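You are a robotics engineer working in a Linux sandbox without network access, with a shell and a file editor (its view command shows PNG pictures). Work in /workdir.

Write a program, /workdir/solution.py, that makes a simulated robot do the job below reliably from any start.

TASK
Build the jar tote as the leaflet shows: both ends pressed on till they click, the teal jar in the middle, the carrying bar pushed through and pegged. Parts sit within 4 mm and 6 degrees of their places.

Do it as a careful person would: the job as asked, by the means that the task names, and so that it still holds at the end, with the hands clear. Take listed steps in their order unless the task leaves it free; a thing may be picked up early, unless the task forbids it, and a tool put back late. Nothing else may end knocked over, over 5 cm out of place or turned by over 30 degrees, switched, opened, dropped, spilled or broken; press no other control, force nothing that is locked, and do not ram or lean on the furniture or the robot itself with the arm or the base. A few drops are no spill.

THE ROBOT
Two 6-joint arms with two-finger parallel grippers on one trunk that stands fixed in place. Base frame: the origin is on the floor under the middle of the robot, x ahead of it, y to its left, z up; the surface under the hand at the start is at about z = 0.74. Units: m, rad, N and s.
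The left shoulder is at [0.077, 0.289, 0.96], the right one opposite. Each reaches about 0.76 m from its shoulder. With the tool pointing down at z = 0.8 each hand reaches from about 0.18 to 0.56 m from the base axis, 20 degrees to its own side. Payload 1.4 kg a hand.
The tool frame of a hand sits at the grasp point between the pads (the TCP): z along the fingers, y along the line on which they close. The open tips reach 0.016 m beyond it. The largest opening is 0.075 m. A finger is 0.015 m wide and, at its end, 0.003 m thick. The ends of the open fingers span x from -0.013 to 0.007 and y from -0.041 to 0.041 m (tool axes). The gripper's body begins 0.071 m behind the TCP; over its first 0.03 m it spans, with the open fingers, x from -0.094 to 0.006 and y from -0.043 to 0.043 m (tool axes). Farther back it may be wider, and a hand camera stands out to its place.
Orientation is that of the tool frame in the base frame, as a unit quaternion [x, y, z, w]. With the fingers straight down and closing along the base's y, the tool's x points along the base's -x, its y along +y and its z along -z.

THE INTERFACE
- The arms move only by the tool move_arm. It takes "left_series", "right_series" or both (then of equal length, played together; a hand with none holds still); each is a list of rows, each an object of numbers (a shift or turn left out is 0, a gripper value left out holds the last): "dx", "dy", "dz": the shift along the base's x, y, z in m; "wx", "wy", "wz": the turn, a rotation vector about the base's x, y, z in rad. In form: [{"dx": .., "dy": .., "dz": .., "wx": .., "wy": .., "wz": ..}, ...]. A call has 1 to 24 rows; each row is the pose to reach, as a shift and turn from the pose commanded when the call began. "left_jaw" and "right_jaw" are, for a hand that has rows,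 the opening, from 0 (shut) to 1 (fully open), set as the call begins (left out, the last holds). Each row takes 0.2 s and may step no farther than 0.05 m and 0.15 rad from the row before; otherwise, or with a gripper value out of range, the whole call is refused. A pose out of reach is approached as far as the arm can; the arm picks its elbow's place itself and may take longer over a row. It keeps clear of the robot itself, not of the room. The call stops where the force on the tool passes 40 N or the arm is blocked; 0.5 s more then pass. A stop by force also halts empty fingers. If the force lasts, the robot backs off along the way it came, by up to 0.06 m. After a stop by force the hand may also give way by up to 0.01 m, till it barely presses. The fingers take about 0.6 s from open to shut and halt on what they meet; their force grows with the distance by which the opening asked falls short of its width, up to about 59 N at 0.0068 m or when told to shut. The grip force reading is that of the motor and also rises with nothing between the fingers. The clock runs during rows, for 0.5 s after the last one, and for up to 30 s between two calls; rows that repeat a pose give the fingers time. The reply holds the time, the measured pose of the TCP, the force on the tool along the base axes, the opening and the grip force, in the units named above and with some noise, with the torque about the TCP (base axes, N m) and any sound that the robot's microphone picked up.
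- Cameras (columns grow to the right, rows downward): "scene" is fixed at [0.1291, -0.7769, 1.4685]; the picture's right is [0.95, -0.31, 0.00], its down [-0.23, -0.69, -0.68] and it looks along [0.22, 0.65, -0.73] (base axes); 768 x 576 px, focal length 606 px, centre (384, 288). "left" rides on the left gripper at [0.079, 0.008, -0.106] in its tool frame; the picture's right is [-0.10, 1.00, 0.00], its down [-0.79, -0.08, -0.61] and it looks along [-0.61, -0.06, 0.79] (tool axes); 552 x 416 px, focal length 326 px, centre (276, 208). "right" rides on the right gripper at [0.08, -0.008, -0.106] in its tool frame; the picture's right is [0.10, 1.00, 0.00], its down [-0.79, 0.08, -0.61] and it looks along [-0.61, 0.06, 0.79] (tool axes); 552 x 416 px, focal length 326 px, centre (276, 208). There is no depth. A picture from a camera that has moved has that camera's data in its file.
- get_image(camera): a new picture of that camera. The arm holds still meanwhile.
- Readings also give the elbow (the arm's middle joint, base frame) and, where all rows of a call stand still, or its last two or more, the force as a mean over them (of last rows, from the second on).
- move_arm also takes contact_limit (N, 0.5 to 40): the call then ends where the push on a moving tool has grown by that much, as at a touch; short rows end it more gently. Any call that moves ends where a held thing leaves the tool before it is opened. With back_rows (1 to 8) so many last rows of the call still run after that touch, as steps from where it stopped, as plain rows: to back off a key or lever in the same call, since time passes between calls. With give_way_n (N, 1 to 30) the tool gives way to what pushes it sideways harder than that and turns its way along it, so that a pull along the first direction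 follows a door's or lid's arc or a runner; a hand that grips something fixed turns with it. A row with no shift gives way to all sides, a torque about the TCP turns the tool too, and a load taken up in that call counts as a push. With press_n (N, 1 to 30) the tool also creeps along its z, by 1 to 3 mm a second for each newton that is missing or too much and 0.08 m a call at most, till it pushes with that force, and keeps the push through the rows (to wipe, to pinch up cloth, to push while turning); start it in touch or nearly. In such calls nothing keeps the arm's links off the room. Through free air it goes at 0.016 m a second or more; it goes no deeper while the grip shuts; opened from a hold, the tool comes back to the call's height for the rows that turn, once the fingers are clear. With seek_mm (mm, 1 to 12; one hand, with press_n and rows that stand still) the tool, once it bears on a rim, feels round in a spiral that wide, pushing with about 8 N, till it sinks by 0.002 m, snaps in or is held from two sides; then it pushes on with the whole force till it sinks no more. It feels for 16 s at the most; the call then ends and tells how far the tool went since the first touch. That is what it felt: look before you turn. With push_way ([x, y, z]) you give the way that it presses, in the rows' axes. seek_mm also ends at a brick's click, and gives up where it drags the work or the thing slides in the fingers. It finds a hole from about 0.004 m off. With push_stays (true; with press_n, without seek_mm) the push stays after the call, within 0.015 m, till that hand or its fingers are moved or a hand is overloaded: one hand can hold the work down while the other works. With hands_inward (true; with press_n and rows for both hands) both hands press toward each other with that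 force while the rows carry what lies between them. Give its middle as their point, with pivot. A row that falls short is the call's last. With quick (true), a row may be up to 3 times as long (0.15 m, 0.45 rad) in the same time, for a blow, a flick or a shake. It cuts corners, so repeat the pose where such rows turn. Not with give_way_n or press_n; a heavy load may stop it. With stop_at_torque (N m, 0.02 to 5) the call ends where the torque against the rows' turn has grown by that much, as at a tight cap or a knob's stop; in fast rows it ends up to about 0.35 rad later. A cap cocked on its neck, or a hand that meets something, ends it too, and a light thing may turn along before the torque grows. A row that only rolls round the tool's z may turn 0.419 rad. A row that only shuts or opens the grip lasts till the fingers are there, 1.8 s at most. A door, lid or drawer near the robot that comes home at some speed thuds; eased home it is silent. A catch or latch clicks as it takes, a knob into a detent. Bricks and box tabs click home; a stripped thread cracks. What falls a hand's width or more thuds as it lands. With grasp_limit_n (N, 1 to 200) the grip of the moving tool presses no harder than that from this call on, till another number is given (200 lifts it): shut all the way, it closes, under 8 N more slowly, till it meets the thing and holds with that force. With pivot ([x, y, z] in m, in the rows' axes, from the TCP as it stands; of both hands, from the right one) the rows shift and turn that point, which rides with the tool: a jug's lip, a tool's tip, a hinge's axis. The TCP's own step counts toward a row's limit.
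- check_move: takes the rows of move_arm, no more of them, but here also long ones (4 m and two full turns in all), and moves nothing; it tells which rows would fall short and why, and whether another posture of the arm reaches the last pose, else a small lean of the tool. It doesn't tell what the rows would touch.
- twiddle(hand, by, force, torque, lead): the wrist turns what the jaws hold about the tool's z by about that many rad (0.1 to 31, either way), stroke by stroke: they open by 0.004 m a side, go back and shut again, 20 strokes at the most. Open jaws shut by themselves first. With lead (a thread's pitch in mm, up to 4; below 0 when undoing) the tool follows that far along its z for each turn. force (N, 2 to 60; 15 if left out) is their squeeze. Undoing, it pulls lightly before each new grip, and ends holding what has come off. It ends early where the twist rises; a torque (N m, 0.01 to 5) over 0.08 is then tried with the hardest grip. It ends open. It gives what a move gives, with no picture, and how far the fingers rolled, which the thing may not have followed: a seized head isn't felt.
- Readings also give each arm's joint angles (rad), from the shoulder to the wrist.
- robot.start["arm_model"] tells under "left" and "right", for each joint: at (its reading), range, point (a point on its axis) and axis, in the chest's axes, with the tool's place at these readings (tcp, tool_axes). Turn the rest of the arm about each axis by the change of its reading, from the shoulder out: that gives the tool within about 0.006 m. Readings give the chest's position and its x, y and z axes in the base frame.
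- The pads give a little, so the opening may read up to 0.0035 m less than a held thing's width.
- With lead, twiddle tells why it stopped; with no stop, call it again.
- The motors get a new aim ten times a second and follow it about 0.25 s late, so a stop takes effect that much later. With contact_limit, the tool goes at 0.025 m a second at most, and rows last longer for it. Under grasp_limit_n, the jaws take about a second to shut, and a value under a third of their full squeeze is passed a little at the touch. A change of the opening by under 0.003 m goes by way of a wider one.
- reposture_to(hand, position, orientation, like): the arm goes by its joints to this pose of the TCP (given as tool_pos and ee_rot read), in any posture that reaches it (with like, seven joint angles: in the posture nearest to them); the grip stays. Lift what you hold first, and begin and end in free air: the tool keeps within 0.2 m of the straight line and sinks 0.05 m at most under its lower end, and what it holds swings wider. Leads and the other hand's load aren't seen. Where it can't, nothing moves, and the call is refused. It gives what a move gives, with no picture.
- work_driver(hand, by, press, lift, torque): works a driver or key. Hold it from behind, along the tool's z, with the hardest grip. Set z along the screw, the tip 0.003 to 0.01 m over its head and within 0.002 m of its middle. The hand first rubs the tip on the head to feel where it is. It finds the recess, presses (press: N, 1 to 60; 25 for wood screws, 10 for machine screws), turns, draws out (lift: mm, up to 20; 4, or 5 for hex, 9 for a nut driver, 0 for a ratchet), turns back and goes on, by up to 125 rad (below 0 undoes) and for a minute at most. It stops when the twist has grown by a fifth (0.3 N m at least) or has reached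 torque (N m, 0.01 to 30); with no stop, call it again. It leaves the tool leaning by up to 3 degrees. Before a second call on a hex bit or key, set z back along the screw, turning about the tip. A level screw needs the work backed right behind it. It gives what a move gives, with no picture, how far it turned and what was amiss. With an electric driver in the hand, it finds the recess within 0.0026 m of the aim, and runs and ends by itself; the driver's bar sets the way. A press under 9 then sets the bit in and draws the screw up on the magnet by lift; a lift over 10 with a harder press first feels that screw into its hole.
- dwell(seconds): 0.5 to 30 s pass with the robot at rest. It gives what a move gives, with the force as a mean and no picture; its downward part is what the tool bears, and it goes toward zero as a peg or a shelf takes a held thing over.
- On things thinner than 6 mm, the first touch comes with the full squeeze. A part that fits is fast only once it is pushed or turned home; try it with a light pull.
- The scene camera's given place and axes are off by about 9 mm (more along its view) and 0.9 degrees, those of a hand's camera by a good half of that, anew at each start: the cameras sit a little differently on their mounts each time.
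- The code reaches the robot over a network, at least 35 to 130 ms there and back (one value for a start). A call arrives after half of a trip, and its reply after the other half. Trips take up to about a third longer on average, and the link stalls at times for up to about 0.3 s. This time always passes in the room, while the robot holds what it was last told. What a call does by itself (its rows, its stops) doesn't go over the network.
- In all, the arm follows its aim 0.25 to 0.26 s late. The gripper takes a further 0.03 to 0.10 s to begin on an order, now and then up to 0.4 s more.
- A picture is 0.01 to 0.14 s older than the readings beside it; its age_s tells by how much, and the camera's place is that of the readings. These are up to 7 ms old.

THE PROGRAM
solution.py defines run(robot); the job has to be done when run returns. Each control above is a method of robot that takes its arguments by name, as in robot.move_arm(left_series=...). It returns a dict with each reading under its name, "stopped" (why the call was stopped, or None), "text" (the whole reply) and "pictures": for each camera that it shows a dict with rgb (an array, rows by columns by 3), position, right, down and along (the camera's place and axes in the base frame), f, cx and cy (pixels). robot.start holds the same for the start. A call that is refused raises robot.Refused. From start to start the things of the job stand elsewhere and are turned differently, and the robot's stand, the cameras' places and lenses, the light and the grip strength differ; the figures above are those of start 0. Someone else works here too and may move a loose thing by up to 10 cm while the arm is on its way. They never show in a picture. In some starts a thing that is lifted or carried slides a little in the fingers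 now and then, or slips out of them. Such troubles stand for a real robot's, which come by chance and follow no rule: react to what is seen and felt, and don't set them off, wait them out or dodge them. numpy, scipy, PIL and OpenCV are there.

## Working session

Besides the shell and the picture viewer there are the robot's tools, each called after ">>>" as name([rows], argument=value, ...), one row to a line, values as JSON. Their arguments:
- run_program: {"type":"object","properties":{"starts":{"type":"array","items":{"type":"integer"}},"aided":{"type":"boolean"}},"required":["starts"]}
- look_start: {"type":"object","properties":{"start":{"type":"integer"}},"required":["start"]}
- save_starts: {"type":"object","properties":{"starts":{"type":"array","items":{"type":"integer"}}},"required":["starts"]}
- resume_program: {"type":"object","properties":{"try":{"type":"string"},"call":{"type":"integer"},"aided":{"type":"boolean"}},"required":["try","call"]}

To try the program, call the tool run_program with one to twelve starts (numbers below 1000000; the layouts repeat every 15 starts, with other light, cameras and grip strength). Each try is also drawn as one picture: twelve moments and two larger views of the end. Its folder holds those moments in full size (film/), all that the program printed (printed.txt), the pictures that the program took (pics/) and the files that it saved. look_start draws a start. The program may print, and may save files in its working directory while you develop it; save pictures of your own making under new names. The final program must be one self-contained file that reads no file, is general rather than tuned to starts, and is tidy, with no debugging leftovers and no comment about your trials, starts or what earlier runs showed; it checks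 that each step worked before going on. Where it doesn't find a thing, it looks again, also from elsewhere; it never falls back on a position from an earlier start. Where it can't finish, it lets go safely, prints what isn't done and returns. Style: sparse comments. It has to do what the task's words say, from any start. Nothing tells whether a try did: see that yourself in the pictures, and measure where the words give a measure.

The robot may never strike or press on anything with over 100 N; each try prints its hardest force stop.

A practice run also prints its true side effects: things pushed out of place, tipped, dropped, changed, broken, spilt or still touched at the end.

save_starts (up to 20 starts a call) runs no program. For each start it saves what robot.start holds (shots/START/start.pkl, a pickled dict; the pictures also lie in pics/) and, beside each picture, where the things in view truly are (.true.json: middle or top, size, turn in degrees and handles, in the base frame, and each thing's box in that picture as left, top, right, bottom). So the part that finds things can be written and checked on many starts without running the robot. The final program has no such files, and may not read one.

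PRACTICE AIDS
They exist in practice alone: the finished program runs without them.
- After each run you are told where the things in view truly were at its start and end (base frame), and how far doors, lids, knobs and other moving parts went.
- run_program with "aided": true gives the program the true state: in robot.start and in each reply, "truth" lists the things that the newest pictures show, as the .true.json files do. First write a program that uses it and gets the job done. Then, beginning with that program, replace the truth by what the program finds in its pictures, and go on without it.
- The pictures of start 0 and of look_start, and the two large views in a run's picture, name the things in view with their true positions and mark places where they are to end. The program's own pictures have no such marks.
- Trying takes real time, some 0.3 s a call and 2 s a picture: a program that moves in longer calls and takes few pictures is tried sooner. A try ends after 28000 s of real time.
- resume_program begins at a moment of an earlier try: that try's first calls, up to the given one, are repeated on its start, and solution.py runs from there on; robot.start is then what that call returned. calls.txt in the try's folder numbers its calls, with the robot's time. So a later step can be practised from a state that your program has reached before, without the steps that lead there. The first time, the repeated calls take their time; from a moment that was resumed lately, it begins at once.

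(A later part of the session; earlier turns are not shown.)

```bash
cd /workdir; ls; ls dev src; wc -l src/*; ls runs | tail -20
```

```text
dev
pics
runs
shots
solution.py
src
src_029
src_031
start0
dev:
G.json
__pycache__
a_small.py
ba.py
ba2.py
base0.py
build.py
cache
cal.py
cal0.pkl
cal13.pkl
col.pkl
col.py
col2.py
core.py
d1.py
d2.py
d3.py
d4.py
d5.py
d6.py
drv.py
dv.py
e1.py
e2.py
e3.py
ed1.py
ed2.py
ed3.py
ed4.py
ed5.py
ed6.py
ed7.py
ed8.py
env.sh
explib.py
feas.py
feas2.py
feas3.py
fing.py
fing2.py
fit0.pkl
fit0.py
fit1.pkl
footer.py
fr.py
fr2.py
fr3.py
harness.py
key.sh
kin0.py
looks.py
m1.png
m2.png
mont.py
o0.txt
o13.txt
plot.py
raw.py
rec.py
refit.py
resume.txt
setg.py
shape0.py
show.py
startcams.pkl
stiff.py
sub.py
t1.py
t10.py
t11.py
t12.py
t13.py
t14.py
t15.py
t16.py
t2.py
t3.py
t4.py
t5.py
t6.py
t7.py
t8.py
t9.py
t_bar.py
t_c.py
t_c2.py
t_h.py
t_h2.py
t_hole.py
t_miss.py
t_p.py
t_pass.py
t_q.py
t_route.py
t_self.py
t_self2.py
t_tone.py
tones.pkl
tri.py
truth.py
x_end.py
x_main.py
x_press.py
x_self.py
x_small.py
x_stroke.py
x_survey.py
zoom.py

src:
__pycache__
a_math.py
b_chain.py
c_shapes.py
d_view.py
e_arm.py
f_world.py
g_find.py
h_grasp.py
i_skill.py
j_job.py
      0 src/__pycache__
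    116 src/a_math.py
     84 src/b_chain.py
    225 src/c_shapes.py
    307 src/d_view.py
    321 src/e_arm.py
    403 src/f_world.py
    239 src/g_find.py
    321 src/h_grasp.py
    300 src/i_skill.py
    195 src/j_job.py
   2511 total
030_start2
030_start5
030_start6
030_start7
030_start9
031_start105
031_start107
031_start113
031_start118
031_start2
031_start5
031_start9
032_start200
032_start201
032_start202
032_start203
032_start204
032_start205
032_start206
032_start207wc: src/__pycache__: Is a directory
```

```bash
cd /workdir; cat src/f_world.py
```

```text
# ---------------------------------------------------------------- the room: looking and moving in it

STOCK = {"floor": 1, "stand": 1, "end": 2, "slat": 4, "bar": 1, "block": 1, "teal jar": 1, "jar": 2, "peg": 2}
FAR = 0.04
PLATFORM = Shape().box(-200, 160, -460, 460, 0, 132, BLACK).done(0.1)
POLE = Shape().lathe([(42, 0), (42, 900)], BLACK, -40, 0, 12).done(0.3)
LEAFLET = Shape().loft([[(0, y, 0), (200, y, 275), (300, y, 0)] for y in (-330, 330)], WHITE).done(0.1)
WALL = Shape().box(-500, 1000, 0, 300, 0, 900, WHITE).done(0.3)
CLEAR_SIGHT = unit((-0.32, 0, 1))


def trace(*a):
    pass


def sound(found):
    return found.count >= 10 and found.support > 0.5 and found.support + found.colour > 1.0


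def unsure(spread, points, way):
    """The largest standard deviation that a spread of twists gives any of the points; along the way it counts less."""
    levers = (np.eye(3) - 0.7 * np.outer(way, way)) @ np.array([np.c_[np.eye(3), -skew(point)] for point in points])
    return np.sqrt(np.linalg.eigvalsh(levers @ spread @ levers.transpose(0, 2, 1)).max())


class World:
    def __init__(self, robot):
        self.robot, self.belief, self.rng = robot, Belief(), np.random.default_rng(1)
        self.arms = [Arm(robot, hand, self.belief) for hand in HANDS]
        self.scene = Camera("scene", robot.start["pictures"]["scene"])
        self.belief.join(self.scene, doubt((7, 7, 12), 0.8))
        self.things = []
        self.wall, self.leaflet = 0.44, (0.6, -0.07)
        self.green = np.zeros(GRID.shape[:2], bool)

    def other(self, arm):
        return self.arms[arm is self.arms[0]]

    def add(self, kind, place, sigma):
        thing = Thing(kind, SHAPES[kind], place)
        self.belief.join(thing, sigma)
        self.things.append(thing)
        return thing

    def forget(self, thing):
        self.things.remove(thing)
        self.belief.leave(thing)

    def lose(self, thing):
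        """A thing is not where it was. One that carries others is kept, but may be anywhere near."""
        if self.riders(thing):
            self.belief.loosen(thing.slot, doubt((40, 40, 0.15), (0.05, 0.05, 12)), keep=0)
            thing.hits = 0
            for each in [thing] + self.riders(thing):
                each.misses = 0
        else:
            self.forget(thing)

    def seat(self, thing, site):
        """A seat holds a part more exactly than pictures show it, except in the ways that it leaves free."""
        usual = doubt(1.5, 1.5)
        share = site.snug ** 2 / (site.snug ** 2 + usual ** 2)
        middle = pose(thing.shape.middle)
        thing.site, thing.place = site, stepped(site.goal @ middle, share * site.offset(thing)) @ inv(middle)
        self.belief.loosen(thing.slot, usual * np.sqrt(share), keep=0)

    def tow_pegs(self):
        """Pegs go along with the bar that they stand in."""
        for bar, peg in itertools.product(self.all("bar"), self.all("peg")):
            if bar.site and peg.site:
                peg.place[0, 3] = carry(inv(peg.parent.pose()), bar.middle())[0] + peg.site.goal[0, 3]

    def all(self, kind):
        return [thing for thing in self.things if thing.kind == kind]

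    def riders(self, thing, apart=()):
        """The parts that sit in a thing, and those that sit in them."""
        direct = [part for part in self.things if part.parent is thing and part not in apart]
        return direct + [rider for part in direct for rider in self.riders(part, apart)]

    def robot_parts(self, camera, eye):
        """The solids and balls of the robot as a camera at the pose eye has them."""
        solids, balls, back = [], [], inv(eye)
        for arm in self.arms:
            own = arm is camera.parent
            tool = inv(camera.place) if own else back @ arm.pose()
            solids += [(fingers(round(arm.opening / MM)), tool, MM), (PALM, tool, 2 * MM)]
            if not own:
                balls.append(arm.balls(arm.joints()[None], arm.opening)[0, :ARM_BALLS + 9])
        balls = np.concatenate(balls)
        return solids, np.c_[carry(back, balls[:, :3]), balls[:, 3]]

    def stage(self, thing, eye, parts, apart=()):
        """A thing with its riders as a camera at the pose eye has it: its shape, its pose and what may hide it."""
        back, members = inv(eye), [thing] + self.riders(thing, apart)
        whole = Cluster([(each.shape, inv(thing.pose()) @ each.pose()) for each in members]) if members[1:] else thing.shape
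        solids = parts[0] + [(other.shape, back @ other.pose(), 0.7 * MM) for other in self.things if other not in members]
        centres = np.array([carry(T, shape.middle) for shape, T, _ in solids + [(whole, back @ thing.pose(), 0)]])
        radii = np.array([shape.radius for shape, _, _ in solids] + [whole.radius + 0.02])
        cones = np.arcsin(np.minimum(radii / norm(centres), 1)) + np.pi * (radii > norm(centres))
        angles = np.arccos(np.clip(unit(centres) @ unit(centres[-1]), -1, 1))
        near = (angles < cones + cones[-1]) & (norm(centres) - radii < norm(centres[-1]) + radii[-1])
        return whole, back @ thing.pose(), ([solid for solid, keep in zip(solids, near) if keep], parts[1])

    def picture(self, camera):
        picture = self.robot.get_image(camera=camera.name)["pictures"][camera.name]
        if camera.parent is not None:
            camera.parent.note(camera_pose(picture) @ inv(camera.given))
        view = View(picture, camera.table)
        view.covered = view.silhouette(*self.robot_parts(camera, camera.pose()))
        return view

    def slack(self, thing):
        """How far a thing may have gone unnoticed, along its parent's axes; one column a way."""
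        if thing.parent is None:
            ways = doubt((8, 8, 5 * thing.askew), (5 * thing.askew, 5 * thing.askew, 6))
        elif thing.parent in self.arms:
            ways = doubt((5, 0.3, 5), (0.5, 6, 0.5))
        elif thing.kind == "end":
            return np.array([[0.0855, 0, 0, 0, 1, 0]]).T * 3 * DEG
        elif thing.site is not None and thing.site.name == "bar":
            ways = doubt(0.5, 0.2)
        else:
            ways = doubt(3, 3)
        lengthwise = {"slat": 0.015, "bar": 0.025}.get(thing.kind, 0) * (1 if thing.site is None else 0.25)
        return np.c_[np.diag(ways), np.r_[lengthwise * thing.place[:3, 0], 0, 0, 0]]

    def vagueness(self, thing, camera, point=None):
        """How unsure it is, across the line of sight, where a camera has a point that goes with a thing."""
        X = carry(inv(camera.pose()), thing.middle() if point is None else point)
        across = skew(unit(X)) @ np.c_[np.eye(3), -skew(X)]
        return np.sqrt(np.trace(across @ self.belief.spread(thing, camera) @ across.T))

    def sight(self, view, camera, thing, focus):
        """Looks for one thing where it is expected. None if it is out of sight, else whether it is there."""
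        eye = camera.pose()
        shape, expected, blockers = self.stage(thing, eye, self.robot_parts(camera, eye), focus)
        spread = self.belief.spread(thing, camera)
        if self.vagueness(thing, camera) > 0.008:
            if STOCK[thing.kind] > 1 and self.vagueness(self.all("floor")[0], camera, thing.middle()) > 0.008:
                return None
            found = max((view.find(shape, expected, spread, blockers, self.rng) for _ in range(3)),
                        key=lambda found: found.support * (found.count > 20))
            share = found.count / view.whole(shape, found.pose)
            if found.support < 0.7 or (share < 0.4 and not (thing in focus and found.support > 0.85 and found.count > 50)):
                return None if share < 0.6 else False
        else:
            found = view.find(shape, expected, spread, blockers, self.rng)
        if found.count < 14:
            return None
        plain = found.count > min(100, 0.3 * view.whole(shape, found.pose))
        if plain and (thing in focus or found.support < 0.7):
            own = thing.parent is not None and thing.parent is camera.parent
            least = 0.8 if thing.parent in self.arms and not own else 0.68
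            for scale in (1,) if sound(found) else (1, 1, 2, 3) if own else (1, 1, 1):
                slack = scale * adjoint(inv(eye)) @ thing.sway() @ self.slack(thing)
                wide = view.find(shape, expected, spread + slack @ slack.T, blockers, self.rng)
                gain = (wide.support - 0.6) * min(wide.count, found.count) - (found.support - 0.6) * found.count
                if sound(wide) and wide.support > least and gain > max(7, 0.06 * found.count) and wide.count > 0.6 * found.count:
                    trace('   wide', thing.kind, '%.2f %d -> %.2f %d' % (found.support, found.count, wide.support, wide.count), gap(found.pose, wide.pose))
                    self.belief.loosen(thing.slot, scale * self.slack(thing))
                    found = wide
                    break
        thing.score = found[3:]
        if not sound(found):
            return False if plain else None
        self.belief.loosen(thing.slot, self.slack(thing)[:, :6] / 120)
        self.accept(thing, camera, found)
        return True

    def accept(self, thing, camera, found):
        """Learns from a sighting, allowing for the shape itself being a little unsure."""
        frame = adjoint(found.pose @ pose(thing.shape.middle))
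        sigma = 0.12 * MM * np.r_[np.ones(3), np.ones(3) / thing.shape.radius]
        share = np.linalg.inv(np.eye(6) + found.information @ (frame * sigma ** 2) @ frame.T)
        self.belief.learn(thing, camera, found.pose, share @ found.information, share @ found.pull)

    def check(self, view, camera, things, focus=()):
        """Corrects the belief by a picture, the things that show most first; returns those that it confirms."""
        eye, seen, sizes = camera.pose(), [], {}
        parts = self.robot_parts(camera, eye)
        for thing in things:
            riding = thing.parent in self.things and thing not in focus
            if not riding and view.frames(carry(inv(eye) @ thing.pose(), thing.shape.probes)).sum() + len(self.riders(thing)) > 0:
                sizes[thing] = len(view.outline(*self.stage(thing, eye, parts, focus), 8).points)
        for thing in sorted(filter(sizes.get, sizes), key=sizes.get, reverse=True):
            there = self.sight(view, camera, thing, focus)
            if there:
                thing.hits, thing.misses = thing.hits + 1, 0
                seen.append(thing)
            elif there is not None:
                thing.misses += 1
        return seen

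    def look(self, camera, *focus):
        near = [thing for thing in self.things if any(
            norm(thing.middle() - other.middle()) < 0.1 + thing.shape.radius for other in focus)]
        return self.check(self.picture(camera), camera, near, focus)

    def see_fingers(self, arm, view):
        """The fingers in their own camera's picture tell how it sits on the hand."""
        shape = fingers(round(arm.opening / MM))
        spread = self.belief.spread(arm, arm.camera)
        found = view.find(shape, inv(arm.camera.place), spread, ([], np.zeros((0, 4))), self.rng)
        if found.support > 0.6:
            self.belief.learn(arm, arm.camera, found.pose, found.information / 2, found.pull / 2)

    def aimed(self, arm, eyes, targets, rolls):
        """Tool poses that put a hand's camera at the eyes, with the targets clear of the fingers."""
        sight = unit(targets - eyes)
        side = unit(np.cross(EZ, sight))
        side = side * np.cos(rolls)[:, None] + np.cross(sight, side) * np.sin(rolls)[:, None]
        T = np.tile(np.eye(4), (len(eyes), 1, 1))
        T[:, :3, :3] = np.dstack([np.cross(side, sight), side, sight]) @ np.array([np.cross(EY, CLEAR_SIGHT), EY, CLEAR_SIGHT])
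        T[:, :3, 3] = eyes - T[:, :3, :3] @ arm.camera.place[:3, 3]
        return T

    def bare(self, points):
        """Whether points lie over the part of the table that has been seen to be free of strange things."""
        columns, rows = np.moveaxis(np.round((points - GRID[0, 0]) / 0.01).astype(int)[..., :2], -1, 0)
        inner = cv2.erode(cv2.dilate(self.green.astype(np.uint8), np.ones((3, 3))), np.ones((7, 7)), borderValue=0)
        return inner[np.clip(rows, 0, len(inner) - 1), np.clip(columns, 0, inner.shape[1] - 1)] > 0

    def intruding(self, balls):
        """How far balls dip toward the rest of the table, where anything may lie."""
        strange = ~self.bare(balls[..., :3]) & (balls[..., 0] > 0.27)
        return (np.maximum(TABLE + 0.07 - balls[..., 2] + balls[..., 3], 0) * strange).max(-1)

    def spare(self, points, radius, skip, moved=None):
        """The distance from each ball to the things and the furniture."""
        solids = [(thing.shape, (moved or {}).get(thing, thing.pose())) for thing in self.things if thing not in skip]
        solids += [(PLATFORM, pose(TABLE * EZ)), (POLE, pose(TABLE * EZ)), (WALL, pose((0, self.wall, TABLE))),
                   (LEAFLET, pose((*self.leaflet, TABLE)))]
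        room = np.full(len(points), FAR)
        for shape, T in solids:
            near = np.nonzero(points[:, 2] - radius < carry(T, shape.corners)[:, 2].max() + FAR)[0]
            local = carry(inv(T), points[near])
            box = norm(np.maximum(np.maximum(shape.low - local, local - shape.high), 0))
            close = box - radius[near] < room[near]
            if close.any():
                near, box = near[close], box[close]
                apart = shape.apart(local[close])
                room[near] = np.minimum(room[near], np.where(box > 0, np.maximum(apart, box), apart) - radius[near])
        return room

    def clearance(self, arm, q, opening, skip=(), load=None, lofty=False, moved=None):
        """The least distance from an arm and its load to all else, for each row of joint angles."""
        balls = arm.balls(q, opening)
        balls[:, :ARM_BALLS, 3] += 0.008
        hand, upper = balls[:, ARM_BALLS:ARM_BALLS + 28, None], balls[:, None, :4]
        limits = [2 * (norm(hand[..., :3] - upper[..., :3]) - hand[..., 3] - upper[..., 3] - 0.004).min((1, 2))]
        limits += [norm((q - posture) * LEVERS) - 0.02 for posture in arm.shunned]
        if load is not None:
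            tools = arm.tool(q) @ load.place
            probes = load.shape.probes @ tools[:, :3, :3].transpose(0, 2, 1) + tools[:, None, :3, 3]
            limits.append((norm(probes[:, :, None] - balls[:, None, :12, :3]) - balls[:, None, :12, 3]).min((1, 2)) + 0.01)
            balls = np.concatenate([balls, np.dstack([probes, np.zeros(probes.shape[:2])])], 1)
        points, radius = balls[..., :3].reshape(-1, 3), balls[..., 3].ravel()
        height = points[:, 2] - radius - TABLE
        room = np.minimum(0.28 * height if lofty else height + 0.003, self.spare(points, radius, [arm.held, *skip], moved))
        other = self.other(arm)
        theirs = other.balls((moved or {}).get(other, other.joints())[None], other.opening)[0]
        for group in np.split(theirs, [6, 12, ARM_BALLS + 5]):
            centre = group[:, :3].mean(0)
            near = np.nonzero(norm(points - centre) - radius < (norm(group[:, :3] - centre) + group[:, 3]).max() + FAR)[0]
            apart = (cdist(points[near], group[:, :3]) - group[:, 3]).min(1)
            room[near] = np.minimum(room[near], apart - radius[near] - 0.012)
        return np.min([room.reshape(len(q), -1).min(1)] + limits, 0)

    def stations(self, arm, ends):
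        """Joint angles to travel by: raised and drawn-back copies of the ends, and poses all over the table."""
        base, poses = arm.chain.points[0], []
        for T in arm.tool(ends):
            inward = unit((base - T[:3, 3]) * (1, 1, 0))
            poses += [shifted(T, up * EZ + back * inward) for up in (0.04, 0.08, 0.13, 0.2) for back in (0, 0.04, 0.1)]
            poses += [shifted(T, -back * T[:3, 2]) for back in (0.04, 0.1)]
            poses += [stepped(T, self.rng.normal(size=6) * doubt(40, 12) + np.r_[0.07 * EZ, 0, 0, 0]) for _ in range(12)]
        for _ in range(90):
            turn, out, high, lean, spin = self.rng.uniform((-1.3, 0.2, 0.93, 0, -2), (1.3, 0.45, 1.15, 1.1, 2))
            R = rot(EZ * turn) @ rot(-EY * lean) @ rot(EZ * spin) @ arm.chain.home[:3, :3]
            poses.append(pose((base[0] + out * np.cos(turn), base[1] + out * np.sin(turn), high), R))
        q = arm.solve(np.array(poses))
        q = np.r_[q, ends[0] + np.array([[1, 0, 0, 0, 0, 0], [0, 0, 0, 0, 0, 1], [1, 0, 0, 0, 0, 1]]) * (ends[1] - ends[0])]
        return q[arm.room(q) > 0.04]

    def route(self, arm, goal, opening):
        """Joint angles to pass on the way to the goal; the margin asked for grows away from both ends."""
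        ends = np.array([arm.joints(), goal])

        def spare(q):
            return self.clearance(arm, q, opening, load=arm.held, lofty=True)

        def clear(q, margin):
            allowed = (least + 5 * margin * cdist(q * LEVERS, ends * LEVERS)).min(1)
            return spare(q) >= np.minimum(margin, allowed)

        def snag(a, b, margin):
            q = np.linspace(a, b, int(norm((b - a) * LEVERS) / 0.012) + 3)[1:-1]
            for some in np.split(q[np.argsort(np.arange(len(q)) % 4, kind="stable")], [(len(q) + 3) // 4]):
                tight = some[~clear(some, margin)] if len(some) else some
                if len(tight):
                    return tight[len(tight) // 2]
            return None

        least = np.minimum(spare(ends), 0.02) - 0.0025
        if snag(*ends, 0.025) is None:
            return ends
        for margin in (0.025, 0.016, 0.016, 0.009, 0.009):
            nodes = self.stations(arm, ends)
            nodes = np.r_[ends, nodes[clear(nodes, margin)]]
            lengths, known = cdist(nodes * LEVERS, nodes * LEVERS), set()
            cost = lengths + 0.06
            for _ in range(150):
                before = dijkstra(cost, indices=1, return_predecessors=True)[1]
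                if before[0] < 0:
                    break
                way = [0]
                while way[-1] != 1:
                    way.append(before[way[-1]])
                for a, b in zip(way, way[1:]):
                    tight = None if (a, b) in known else snag(nodes[a], nodes[b], margin)
                    if tight is not None:
                        # Other legs that pass close by are likely to be blocked as well.
                        far = norm((nodes - tight) * LEVERS)
                        foot = (far[:, None] ** 2 - far ** 2 + lengths ** 2) / (2 * lengths + 1e-9)
                        past = far[:, None] ** 2 - foot ** 2 + (foot - np.clip(foot, 0, lengths)) ** 2
                        cost += 0.15 * np.exp(-past / 0.035 ** 2) * (cost > 0)
                        cost[a, b] = cost[b, a] = 0
                        break
                    known.add((a, b))
                else:
                    return nodes[way]
        return None

    def go(self, arm, goal, jaw=None):
        """Takes an arm through free air to the joint angles; the other one makes way if it must."""
        if arm.room(goal) < 0:
            raise Trouble(f"out of the {arm.hand} arm's reach")
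        opening = arm.opening if jaw is None else jaw
        way = self.route(arm, goal, opening)
        if way is None and abs(self.other(arm).joints() - self.other(arm).rest).max() > 0.1:
            self.park(self.other(arm))
            way = self.route(arm, goal, opening)
        if way is None:
            raise Trouble(f"no way for the {arm.hand} arm")
        arm.follow(way, jaw)

    def park(self, arm):
        if abs(arm.joints() - arm.rest).max() > 0.1 and not (arm.held and arm.held.site):
            way = self.route(arm, arm.rest, arm.opening)
            if way is None:
                raise Trouble(f"the {arm.hand} arm is hemmed in")
            arm.follow(way)

    def telling(self, camera, eye, thing, apart):
        """The information on a thing's twist about the base origin that a picture from eye would give."""
        parts, lens = self.robot_parts(camera, eye), camera.lens
        shape, T, blockers = self.stage(thing, eye, parts, apart)
        outline = lens.outline(shape, T, blockers)
        if outline.rim.sum() < 20:
            return np.zeros((6, 6))
        # A dark rim does not show against dark things behind it.
        dark = [(other.shape, inv(eye) @ other.pose(), 0) for other in self.all("floor") + self.all("bar") if other is not thing]
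        shows = (outline.paint != DARK) | ~outline.rim
        beyond = 3 * (carry(T, outline.points) + np.pad(outline.normal, ((0, 0), (0, 1))) * MM)
        shows[~shows] = lens.sees(beyond[~shows], (parts[0] + dark, parts[1]))
        back = adjoint(inv(eye))
        return back.T @ lens.evidence(outline, T, shows)[0] @ back * shows.mean()

    def watch(self, watcher, thing, base, points, way, sweep, nearest=0.1):
        """Takes a free hand's camera to where it best tells how a thing lies to a base, clear of the other's sweep."""
        arm, rng, count = self.other(watcher), self.rng, 3000
        turn, rise, far, roll = rng.uniform((-np.pi, 0.1, 0.11, -2.5), (np.pi, 1.2, 0.33, 2.5), (count, 4)).T
        targets = rng.dirichlet(np.ones(len(points)), count) @ points
        eyes = targets + far[:, None] * np.c_[np.cos(turn) * np.cos(rise), np.sin(turn) * np.cos(rise), np.sin(rise)]
        q = watcher.solve(self.aimed(watcher, eyes, targets + rng.normal(size=(count, 3)) * 0.12 * far[:, None], roll))
        q = q[(watcher.room(q) > 0.08) & (cdist(eyes, points).min(1) > nearest)][:400]
        for joints in sweep:
            if len(q):
                q = q[self.clearance(watcher, q, watcher.opening, lofty=True, moved={arm: joints}) > 0.018]
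        H = self.belief.sway(thing) - self.belief.sway(base)
        around = adjoint(pose(points.mean(0)))
        spread = H @ self.belief.P @ H.T + (around * doubt(0.6, 0.2) ** 2) @ around.T
        loose = np.linalg.inv((around * doubt(3, 0.5) ** 2) @ around.T)
        scores = []
        for T in watcher.tool(q[:50]):
            held, fixed = (self.telling(watcher.camera, T @ watcher.camera.place, each, [thing]) for each in (thing, base))
            between = held @ np.linalg.solve(held + fixed + loose, fixed + loose)
            scores.append(unsure(np.linalg.solve(np.eye(6) + spread @ between, spread), points, way))
        trace('watch', len(q), np.sort(scores)[:4] / MM)
        for best in np.argsort(scores)[:3]:
            route = self.route(watcher, q[best], watcher.opening)
            if route is not None:
                watcher.follow(route)
                return watcher.camera
        return None

    def examine(self, watcher, thing, *others):
        """Looks at a thing, and at others that show, from where it is best seen."""
        floor, = self.all("floor")
        points = carry(thing.pose(), thing.shape.probes[:2])
        self.watch(watcher, thing, floor, points, 0 * EZ, [self.other(watcher).joints()], 0.17)
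        return thing in self.look(watcher.camera, thing, floor, *others)
```

```bash
cd /workdir; cat src/j_job.py; cat src/i_skill.py
```

```text
# ---------------------------------------------------------------- the job

class Job:
    def __init__(self, robot):
        self.world = World(robot)
        self.scout, self.fitter = Scout(self.world), Fitter(self.world)
        self.setbacks = self.tries_held = self.known = 0
        self.nearest, self.prepared = self.world.arms[1], False

    def steps(self):
        """The leaflet's steps from where the bar has got to; of the sites in one step any may come first."""
        world = self.world
        floor, = world.all("floor")
        left = np.sign(floor.place[1, 0])
        steps = [[end_site(floor, side)] for side in (-left, left)]
        steps += [[slat_site(floor, side, level) for side in (-1, 1)] for level in (0, 1)]
        steps += [[jar_site(floor, side)] for side in (left, 0, -left)]
        bar, = [bar for bar in world.all("bar") if bar.site] or [None]
        pegs = [peg for peg in world.all("peg") if peg.site]
        if bar is None:
            return steps + [[bar_site(floor, turn, 0) for turn in (0, np.pi)]]
        if bar.site.name != "bar":
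            return steps + [[bar_site(floor, yaw_of(bar.site.place[:3, 0]), 1)]]
        if bar.parent is not floor or not bar.site.holds(bar):
            return steps + [[bar_site(floor, np.pi * any(peg.place[0, 3] > 0 for peg in pegs), 2)]]
        return steps + [[peg_site(bar, side)] for side in (left, -left)]

    def open_steps(self):
        goals = np.array([part.site.goal[:3, 3] for part in self.world.things if part.site and part.kind != "bar"] + [EZ])
        steps = [[site for site in step if norm(goals - site.goal[:3, 3]).min() > MM] for step in self.steps()]
        return [step for step in steps if step]

    def ease(self):
        """After setbacks the fingers may come nearer to other things."""
        return np.clip(self.setbacks - 1, 0, 5) * MM

    def options(self, site, things):
        """The cheapest way for each hand to bring each of the things to a site; setbacks vary the choice."""
        world, grasps, found = self.world, GRASPS[site.kind], []
        own = np.array([grasp.cost for grasp in grasps]) + world.rng.uniform(0, self.setbacks, len(grasps))
        for arm in world.arms:
            put = leaving(world, arm, site, np.array([grasp.hold for grasp in grasps]),
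                          np.array([grasp.width for grasp in grasps]), [thing for thing in things if thing.parent])
            for thing in things:
                if thing.site:
                    thing.place = thing.place @ straightening(site.kind, inv(site.pose()) @ thing.pose())
                costs = own[:, None] + taking(world, arm, thing, thing.pose(), grasps, ease=self.ease())
                costs += put if thing.site else put.min(1, keepdims=True)
                best, turn = np.unravel_index(costs.argmin(), costs.shape)
                found.append((costs.min(), arm, thing, grasps[best], ALIKE[site.kind][turn]))
        return found

    def detours(self, sites, thing):
        """Ways to take a thing so that it can be laid down in a better place, or passed to the other hand."""
        world, grasps, found = self.world, GRASPS[thing.kind], []
        places, rests = stopovers(world, thing, sites)
        places, rests = places[np.argsort(rests)[:25]], np.sort(rests)[:25]
        for arm in world.arms:
            costs = taking(world, arm, thing, thing.pose(), grasps, ease=self.ease()) + [[grasp.cost / 2] for grasp in grasps]
            costs += world.rng.uniform(0, 0.5 + self.setbacks, (len(grasps), 1))
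            others, own = onward(world, world.other(arm), thing, sites)
            able = np.argsort(costs.min(1))[:min(np.isfinite(costs.min(1)).sum(), 40)]
            meetings = [costs[i].min() + (own[:, None] + crowding(thing, grasps[i].hold, grasps[i].width, others)).min() for i in able]
            for i, rank in zip(able, np.argsort(np.argsort(meetings))):
                hold, width = grasps[i].hold, grasps[i].width
                cost = (rests[:, None] + laying(world, arm, thing, hold, width, places)).min(initial=30)
                if rank < 4:
                    cost = min(cost, passing(world, arm, thing, hold, width, others, own)[0])
                found.append((costs[i].min() + cost + 3, arm, thing, grasps[i], ALIKE[thing.kind][costs[i].argmin()]))
        return found

    def astray(self, thing):
        """Whether a part lies askew, or in the tote."""
        level = abs(thing.pose()[2, :3]).max() > 0.998 and lowest(thing.shape, thing.pose()) < TABLE + 0.01
        return self.scout.in_tote(thing) or not level

    def fetch(self, sites):
        """Takes a part for one of the sites in hand, first of all one that is astray."""
        kind = sites[0].kind
        things = [thing for thing in self.world.all(kind) if thing.site is None or kind == "bar"]
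        if not things:
            self.scout.search(self.world.arms[1], 3)
            raise Trouble(f"no {kind} was in sight")
        things = list(filter(self.astray, things)) or things
        plans = [plan for site in sites for plan in self.options(site, things)]
        if min(plan[0] for plan in plans) > 9 and not things[0].site:
            plans += [plan for thing in things for plan in self.detours(sites, thing)]
        cost, arm, thing, grasp, turn = min(plans, key=lambda plan: plan[0])
        trace('plan', sites[0].name, cost, arm.hand, carry(grasp.hold, PAD) / MM, grasp.hold[:3, 2], 'tip', grasp.tip)
        if np.isinf(cost):
            self.scout.verify(things[self.setbacks % len(things)])
            raise Trouble(f"no hand can take the {kind}")
        thing.place = thing.place @ turn
        self.tries_held = 0
        self.fitter.pick(arm, thing, grasp)
        trace('hold', gap(inv(grasp.hold), thing.place))

    def fill(self, sites):
        arm, = [arm for arm in self.world.arms if arm.held] or [None]
        if arm is None:
            return self.fetch(sites)
        loose = arm.held.site is None
        self.tries_held += 1
        if loose and (self.tries_held > 4 or arm.held.kind != sites[0].kind):
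            return self.fitter.regrasp(arm, [])
        costs = [placing(self.world, arm, site).min() for site in sites]
        if loose and (self.tries_held > 3 or np.isinf(min(costs))):
            return self.fitter.regrasp(arm, sites)
        Insertion(self.fitter, arm, sites[np.argmin(costs)]).run()
        self.setbacks = 0

    def take_stock(self):
        """Looks for what has left a hand or its place."""
        world = self.world
        lost = [thing for thing in world.things if thing.parent is None and thing.misses > 1]
        lost = lost or [thing for thing in world.things if thing.parent in world.things and thing.misses > 3]
        for arm in world.arms:
            if arm.held and arm.opening < 0.004:
                thing, arm.held = arm.held, None
                world.belief.attach(thing, thing.site and thing.site.base)
                world.belief.loosen(thing.slot, world.slack(thing))
                lost += [] if thing.site else [thing]
        for thing in lost:
            trace('lost', thing.kind, thing.middle())
            self.nearest = world.arms[int(thing.middle()[1] < 0)]
            world.lose(thing)
        if lost or len(world.things) < self.known or not world.all("floor"):
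            self.known = len(world.things) + len(lost)
            self.scout.search(self.nearest, 3)
        self.known = len(world.things)
        if not world.all("floor"):
            raise Trouble("the floor is not in sight")

    def inspect(self):
        """Looks the finished tote over from both sides."""
        world = self.world
        for arm in world.arms:
            world.park(world.other(arm))
            world.examine(arm, *world.all("bar"), *world.all("end"), *world.all("peg"))
        trace('final', *[part.site.offset(part) for part in world.things if part.site])

    def advance(self):
        """Does the next thing that is to be done; True once nothing is left."""
        if not self.prepared:
            self.prepare()
        self.take_stock()
        steps = self.open_steps()
        if steps:
            self.fill(steps[0])
            return False
        self.inspect()
        return not self.open_steps()

    def prepare(self):
        for arm in self.world.arms:
            self.world.see_fingers(arm, View(self.world.robot.start["pictures"][arm.hand], arm.camera.table))
        self.scout.survey()
        self.scout.verify_new()
        if self.scout.lacking():
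            self.scout.search(self.world.arms[1], 2)
        self.prepared = True

    def work(self):
        """Goes on till the tote is built or setbacks pile up, and then takes both hands clear."""
        for _ in range(90):
            try:
                if self.advance():
                    break
            except Trouble as trouble:
                print(f"Setback: {trouble}.")
                self.setbacks += 1
                if self.setbacks > 8:
                    break
        for arm in 2 * self.world.arms:
            try:
                self.withdraw(arm)
            except Trouble as trouble:
                print(f"Setback: {trouble}.")

    def withdraw(self, arm):
        if arm.held and arm.held.site:
            insertion = Insertion(self.fitter, arm, arm.held.site)
            self.fitter.glide(arm, insertion.tool(np.eye(4)), 0.005, free=False)
            insertion.let_go()
        elif arm.held:
            self.fitter.regrasp(arm, [])
        self.world.park(arm)

    def undone(self):
        if not self.world.all("floor"):
            return ["floor"]
        names = [site.name for step in self.open_steps() for site in step[:2 if step[0].kind == "slat" else 1]]
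        names += ["peg"] * 2 * any("bar" in name for name in names)
        return names + [part.site.name for part in self.world.things
                        if part.site and part.kind != "bar" and not part.site.holds(part, 4 * MM)]
# ---------------------------------------------------------------- taking and fitting

class Fitter:
    def __init__(self, world):
        self.world = world

    def glide(self, arm, goal, pace=0.012, **options):
        arm.drive(arm.straight(arm.pose(), goal, pace), **options)

    def settle(self, arm, goal, within=0.001):
        for _ in range(3):
            if norm(gap(arm.pose(), goal)[:3]) > within:
                self.glide(arm, goal)

    def confirm(self, arm, thing):
        """Whether a hand's camera shows a thing where it is believed to be; None if it is hidden."""
        before, misses = carry(inv(arm.pose()), thing.middle()), thing.misses
        seen = thing in self.world.look(arm.camera, thing)
        trace('confirm', (carry(inv(arm.pose()), thing.middle()) - before) / MM)
        if thing.misses > misses:
            thing.misses += 2
            return False
        return norm(carry(inv(arm.pose()), thing.middle()) - before) < 0.01 if seen else None

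    def clasp(self, arm, thing, grasp):
        world = self.world

        def tool(back=0.0, above=0.0):
            return shifted(thing.pose() @ grasp.take @ pose(-back * EZ), above * EZ)

        if world.other(arm).held is not thing:
            world.park(world.other(arm))
        world.go(arm, arm.solve(tool(BACK, ABOVE)), jaw=grasp.opening)
        hover, looks = arm.pose(), [self.confirm(arm, thing)]
        if False not in looks:
            self.glide(arm, tool(BACK))
            looks.append(self.confirm(arm, thing))
        if False in looks or not any(looks):
            self.glide(arm, hover)
            thing.misses += 2 * (looks == [None, None])
            raise Trouble(f"the {thing.kind} is not where it was")
        self.glide(arm, tool(), 0.006)
        self.settle(arm, tool(), 0.0015)
        trace('at grasp', gap(tool(), arm.pose()))
        arm.grip(0)
        trace('width', arm.opening)
        if abs(arm.opening + 0.001 - grasp.width) > 0.004:
            arm.grip(grasp.opening)
            self.glide(arm, tool(BACK))
            self.glide(arm, hover)
            raise Trouble(f"the fingers missed the {thing.kind}")

    def pick(self, arm, thing, grasp):
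        lift = 0.045 if thing.parent is None else 0.07
        self.clasp(arm, thing, grasp)
        self.seize(arm, thing, grasp)
        if thing.site is None:
            self.glide(arm, shifted(arm.pose(), lift * EZ), 0.008, free=False)
        self.world.look(arm.camera, thing)

    def seize(self, arm, thing, grasp):
        """The fingers have shut on a thing, which centres and squares it between them."""
        belief = self.world.belief
        belief.attach(thing, arm)
        arm.held = thing
        expected = inv(grasp.hold)
        if grasp.tip:
            thing.place = expected
        frame = np.linalg.solve(thing.sway(), adjoint(arm.pose() @ pose(PAD)))
        belief.loosen(thing.slot, frame * doubt((0.5, 3, 4 if grasp.tip else 0.5), (4, 0.7, 4)))
        there = adjoint(pose(-PAD))
        information = there.T @ np.diag(np.array([0, 1, 0, 1, 0, 1]) / doubt(0.25, 0.5) ** 2) @ there
        belief.learn(thing, arm, expected, information)

    def release(self, arm, base):
        """Lets go, opening as wide as there is room for, and takes the hand clear."""
        world, thing = self.world, arm.held
        path = arm.straight(arm.pose(), shifted(arm.pose(), ABOVE * way_out(arm.pose())), 0.006)
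        room = world.clearance(arm, path, arm.opening + 0.016, [thing]).min()
        arm.grip(arm.opening + np.clip(2 * room + 0.012, 0.007, 0.016))
        arm.held = None
        world.belief.attach(thing, base)
        world.belief.loosen(thing.slot, doubt(1, 1))
        self.glide(arm, shifted(arm.pose(), ABOVE * way_out(arm.pose())), 0.006)

    def regrasp(self, arm, sites):
        """Lays the thing in a hand down, or passes it to the other, so that it can then go to one of the sites."""
        world, thing, hold = self.world, arm.held, inv(arm.held.place)
        places, costs = stopovers(world, thing, sites)
        costs = costs[:, None] + laying(world, arm, thing, hold, arm.opening, places)
        cost, *meeting = passing(world, arm, thing, hold, arm.opening, *onward(world, world.other(arm), thing, sites))
        trace('regrasp', cost, costs.min(initial=np.inf), len(places))
        if sites and cost < costs.min(initial=np.inf):
            return self.hand_over(arm, *meeting)
        if np.isinf(costs).all():
            raise Trouble(f"no free spot for the {thing.kind}")
        best, turn = np.unravel_index(costs.argmin(), costs.shape)
        self.set_down(arm, places[best] @ ALIKE[thing.kind][turn])

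    def hand_over(self, giver, q, grasp, turn):
        world, thing, taker = self.world, giver.held, self.world.other(giver)
        world.park(taker)
        world.go(giver, q)
        world.look(giver.camera, thing)
        thing.place = thing.place @ turn
        self.clasp(taker, thing, grasp)
        giver.grip(giver.opening + 0.016)
        giver.held = None
        self.seize(taker, thing, grasp)
        self.glide(giver, giver.pose() @ pose(-(BACK + ABOVE) * EZ), 0.008)
        world.park(giver)
        world.look(taker.camera, thing)

    def set_down(self, arm, place):
        world, thing = self.world, arm.held
        world.park(world.other(arm))
        world.go(arm, arm.solve(shifted(place, ABOVE * EZ) @ inv(thing.place)))
        world.look(arm.camera, thing)
        self.glide(arm, place @ inv(thing.place), 0.006, free=False)
        self.release(arm, None)
        world.belief.loosen(thing.slot, world.slack(thing) / 3)
        world.look(arm.camera, thing)


class Insertion:
    """Takes the thing in a hand to its site and into it."""

    def __init__(self, fitter, arm, site):
        self.fitter, self.world, self.arm, self.site, self.thing = fitter, fitter.world, arm, site, arm.held
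        if self.thing.site is None:
            turn = inv(ALIKE[site.kind][placing(self.world, arm, site).argmin()])
        else:
            turn = straightening(site.kind, inv(site.pose()) @ self.thing.pose())
        self.thing.place = self.thing.place @ turn
        self.planned, self.watcher, self.seen = inv(self.thing.place), None, set()
        self.floor, = self.world.all("floor")
        self.gates = self.world.all("end") if site.kind == "bar" else []

    def tool(self, step):
        """Where the tool must be for the thing to be at a step of its way in."""
        spin = yaw_of((self.planned @ self.thing.place)[:3, 0]) if self.thing.kind in ROUND else 0
        return self.site.pose() @ step @ flat(0, 0, 0, spin) @ inv(self.thing.place)

    def aside(self):
        return norm(np.cross(self.site.miss(self.thing, self.site.ready), self.site.way)).max()

    def lag(self, step):
        return (self.site.miss(self.thing, step) @ self.site.way).max()

    def doubt(self):
        base = self.site.base
        keys = carry(inv(base.pose()) @ self.thing.pose(), self.site.keys)
        return unsure(self.world.belief.spread(self.thing, base), keys, self.site.place[:3, :3] @ self.site.way)

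    def rocked(self):
        """How far, at its hole, an end leans at the most."""
        return max((0.146 * abs(end.place[0, 2]) for end in self.gates), default=0)

    def tell(self, word, step):
        trace('  ', word, (self.site.miss(self.thing, step) / MM).round(1).tolist(), 'tilt', (rotvec((inv(self.site.pose() @ step) @ self.thing.pose())[:3, :3]) / DEG).round(1),
              'sd %.2f' % (self.doubt() / MM), [round(e.place[0, 2] * 146, 1) for e in self.gates] or '', 'F', np.round(self.arm.reply[self.arm.hand + '_force'], 1))

    def look(self, camera=None):
        camera = camera or self.watcher or self.arm.camera
        self.world.tow_pegs()
        self.seen.update(self.world.look(camera, self.thing, self.site.base, *self.gates))
        if self.thing.misses and self.arm.held and camera is self.watcher:
            self.watcher = None
            self.look()

    def run(self):
        arm, site, glide = self.arm, self.site, self.fitter.glide
        if self.thing.site is None:
            self.world.go(arm, arm.solve(self.tool(site.hover)))
        self.look(arm.camera)
        self.tell('hover', site.hover)
        if self.thing.misses or site.base.misses:
            self.post_watcher(0)
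        self.check()
        glide(arm, self.tool(site.backed(0.009)))
        for attempt in range(6):
            self.look()
            self.post_watcher(attempt)
            self.tell('high', site.backed(0.009))
            self.line_up()
            if self.goes_in():
                return self.let_go()
            glide(arm, self.tool(site.backed(0.009)), 0.004, free=False)
            self.unsettle()
            self.look(arm.camera)
        raise Trouble(f"the {site.name} does not go in")

    def check(self):
        for thing in (self.thing, self.site.base, self.floor):
            if thing.misses > 1:
                raise Trouble(f"the {thing.kind} is not where it was")

    def post_watcher(self, failures):
        """While it is unsure how the thing lies to its site, the other hand looks from new sides."""
        site, last = self.site, self.site.stages[-1][-1]
        for views in range(3):
            unseen = any(thing.misses or thing not in self.seen for thing in (self.thing, site.base))
            if unseen or self.doubt() > 0.85 * site.play * (1 + views / 5) or (failures % 2 and not views):
                sweep = self.arm.solve(np.array([self.tool(site.hover), self.tool(last), 
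                                                 shifted(self.tool(last), ABOVE * way_out(self.tool(last)))]))
                self.watcher = self.world.watch(self.world.other(self.arm), self.thing, site.base, carry(site.pose() @ site.ready, site.keys),
                                                 site.pose()[:3, :3] @ site.way, sweep) or self.watcher
                self.look()
                self.tell('view', site.backed(0.009))
        self.check()
        if not self.seen >= {self.thing, site.base}:
            raise Trouble(f"the {site.name} cannot be seen going in")

    def line_up(self):
        arm, site = self.arm, self.site
        for stroke in range(6):
            if stroke:
                self.fitter.glide(arm, self.tool(site.backed(0.005)), 0.004)
            self.fitter.glide(arm, self.tool(site.ready), 0.003)
            self.tell('near', site.ready)
            if self.aside() < site.play * (1 + stroke / 4):
                self.look()
                self.tell('seen', site.ready)
                if self.aside() < site.play * (1 + stroke / 4):
                    return

    def enter(self):
        """Feeds the thing in, stage by stage; False if it is held up on the way."""
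        arm, site, last = self.arm, self.site, self.site.ready
        arm.heard = ""
        for number, stage in enumerate(site.stages):
            steps = [last] + [shifted(step, site.draw() * (number > 0)) for step in stage]
            path = [arm.straight(self.tool(a), self.tool(b), max(0.002, norm(gap(a, b)[:3]) / 10)) for a, b in zip(steps, steps[1:])]
            arm.drive(np.concatenate(path), free=False)
            last = steps[-1]
            self.tell('in', last)
            if site.kind == "end":
                return self.press()
            self.unsettle(gap(steps[0], last)[:3])
            if site.kind == "peg":
                site.base.place, last = site.base.place @ pose(last[0, 3] * EX), shifted(last, -last[0, 3] * EX)
            self.look()
            self.tell('seen', last)
            lost = site.base.misses or self.thing.misses
            if (np.inf if lost else self.lag(last)) > site.lags[number] or self.rocked() > 0.0045:
                return False
        return True

    def goes_in(self):
        try:
            return self.enter()
        except Trouble:
            if self.arm.opening < 0.004:
                raise
            return False

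    def press(self):
        goal = self.tool(np.eye(4))
        point, last = carry(goal, PAD), 0
        for force in (4, 8, 12, 16):
            pushes = np.outer(np.linspace(last, force, 4)[1:], np.r_[-EZ, np.cross(point, -EZ)])
            self.arm.drive(np.repeat(self.arm.solve(goal)[None], 3, 0), pushes, free=False)
            self.tell('press %d' % force, np.eye(4))
            last = force
            if "snap" in self.arm.heard:
                return True
        return False

    def unsettle(self, stroke=np.zeros(3)):
        """A touch may have shifted the floor, mostly along the stroke, and the bar that lies loose in it."""
        along = self.site.pose()[:3, :3] @ stroke * (1, 1, 0)
        along = np.r_[unit(along) * min(0.4 * norm(along), 0.004), 0, 0, 0]
        self.world.belief.loosen(self.floor.slot, np.c_[np.diag(doubt((1, 1, 0), (0, 0, 0.4))), along])
        for end in self.gates:
            self.world.belief.loosen(end.slot, self.world.slack(end) / 4)
        if self.site.base is not self.floor:
            self.world.belief.loosen(self.site.base.slot, doubt((1.5, 0.4, 0.2), (0.5, 0.05, 0.1)))

    def let_go(self):
        """Leaves the part in its seat, and sees that it stays there."""
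        world, arm, thing = self.world, self.arm, self.thing
        self.fitter.glide(arm, arm.pose(), free=False)
        self.fitter.release(arm, self.floor)
        world.seat(thing, self.site)
        self.unsettle()
        self.seen.clear()
        for camera in filter(None, (arm.camera, self.watcher)):
            self.look(camera)
        for watcher in (arm, world.other(arm)):
            if thing.misses:
                world.seat(thing, self.site)
            if thing.misses or thing not in self.seen or not (thing.kind == "bar" or self.site.holds(thing, 2.5 * MM)):
                self.seen.add(world.examine(watcher, thing, *self.gates) and thing)
        trace('left', self.site.offset(thing), thing.misses, thing in self.seen)
        if thing.misses > 1:
            world.forget(thing)
            raise Trouble(f"the {thing.kind} did not stay in its place")
        if thing.kind != "bar" and not self.site.holds(thing):
            thing.site = None
            raise Trouble(f"the {thing.kind} does not sit well")
```

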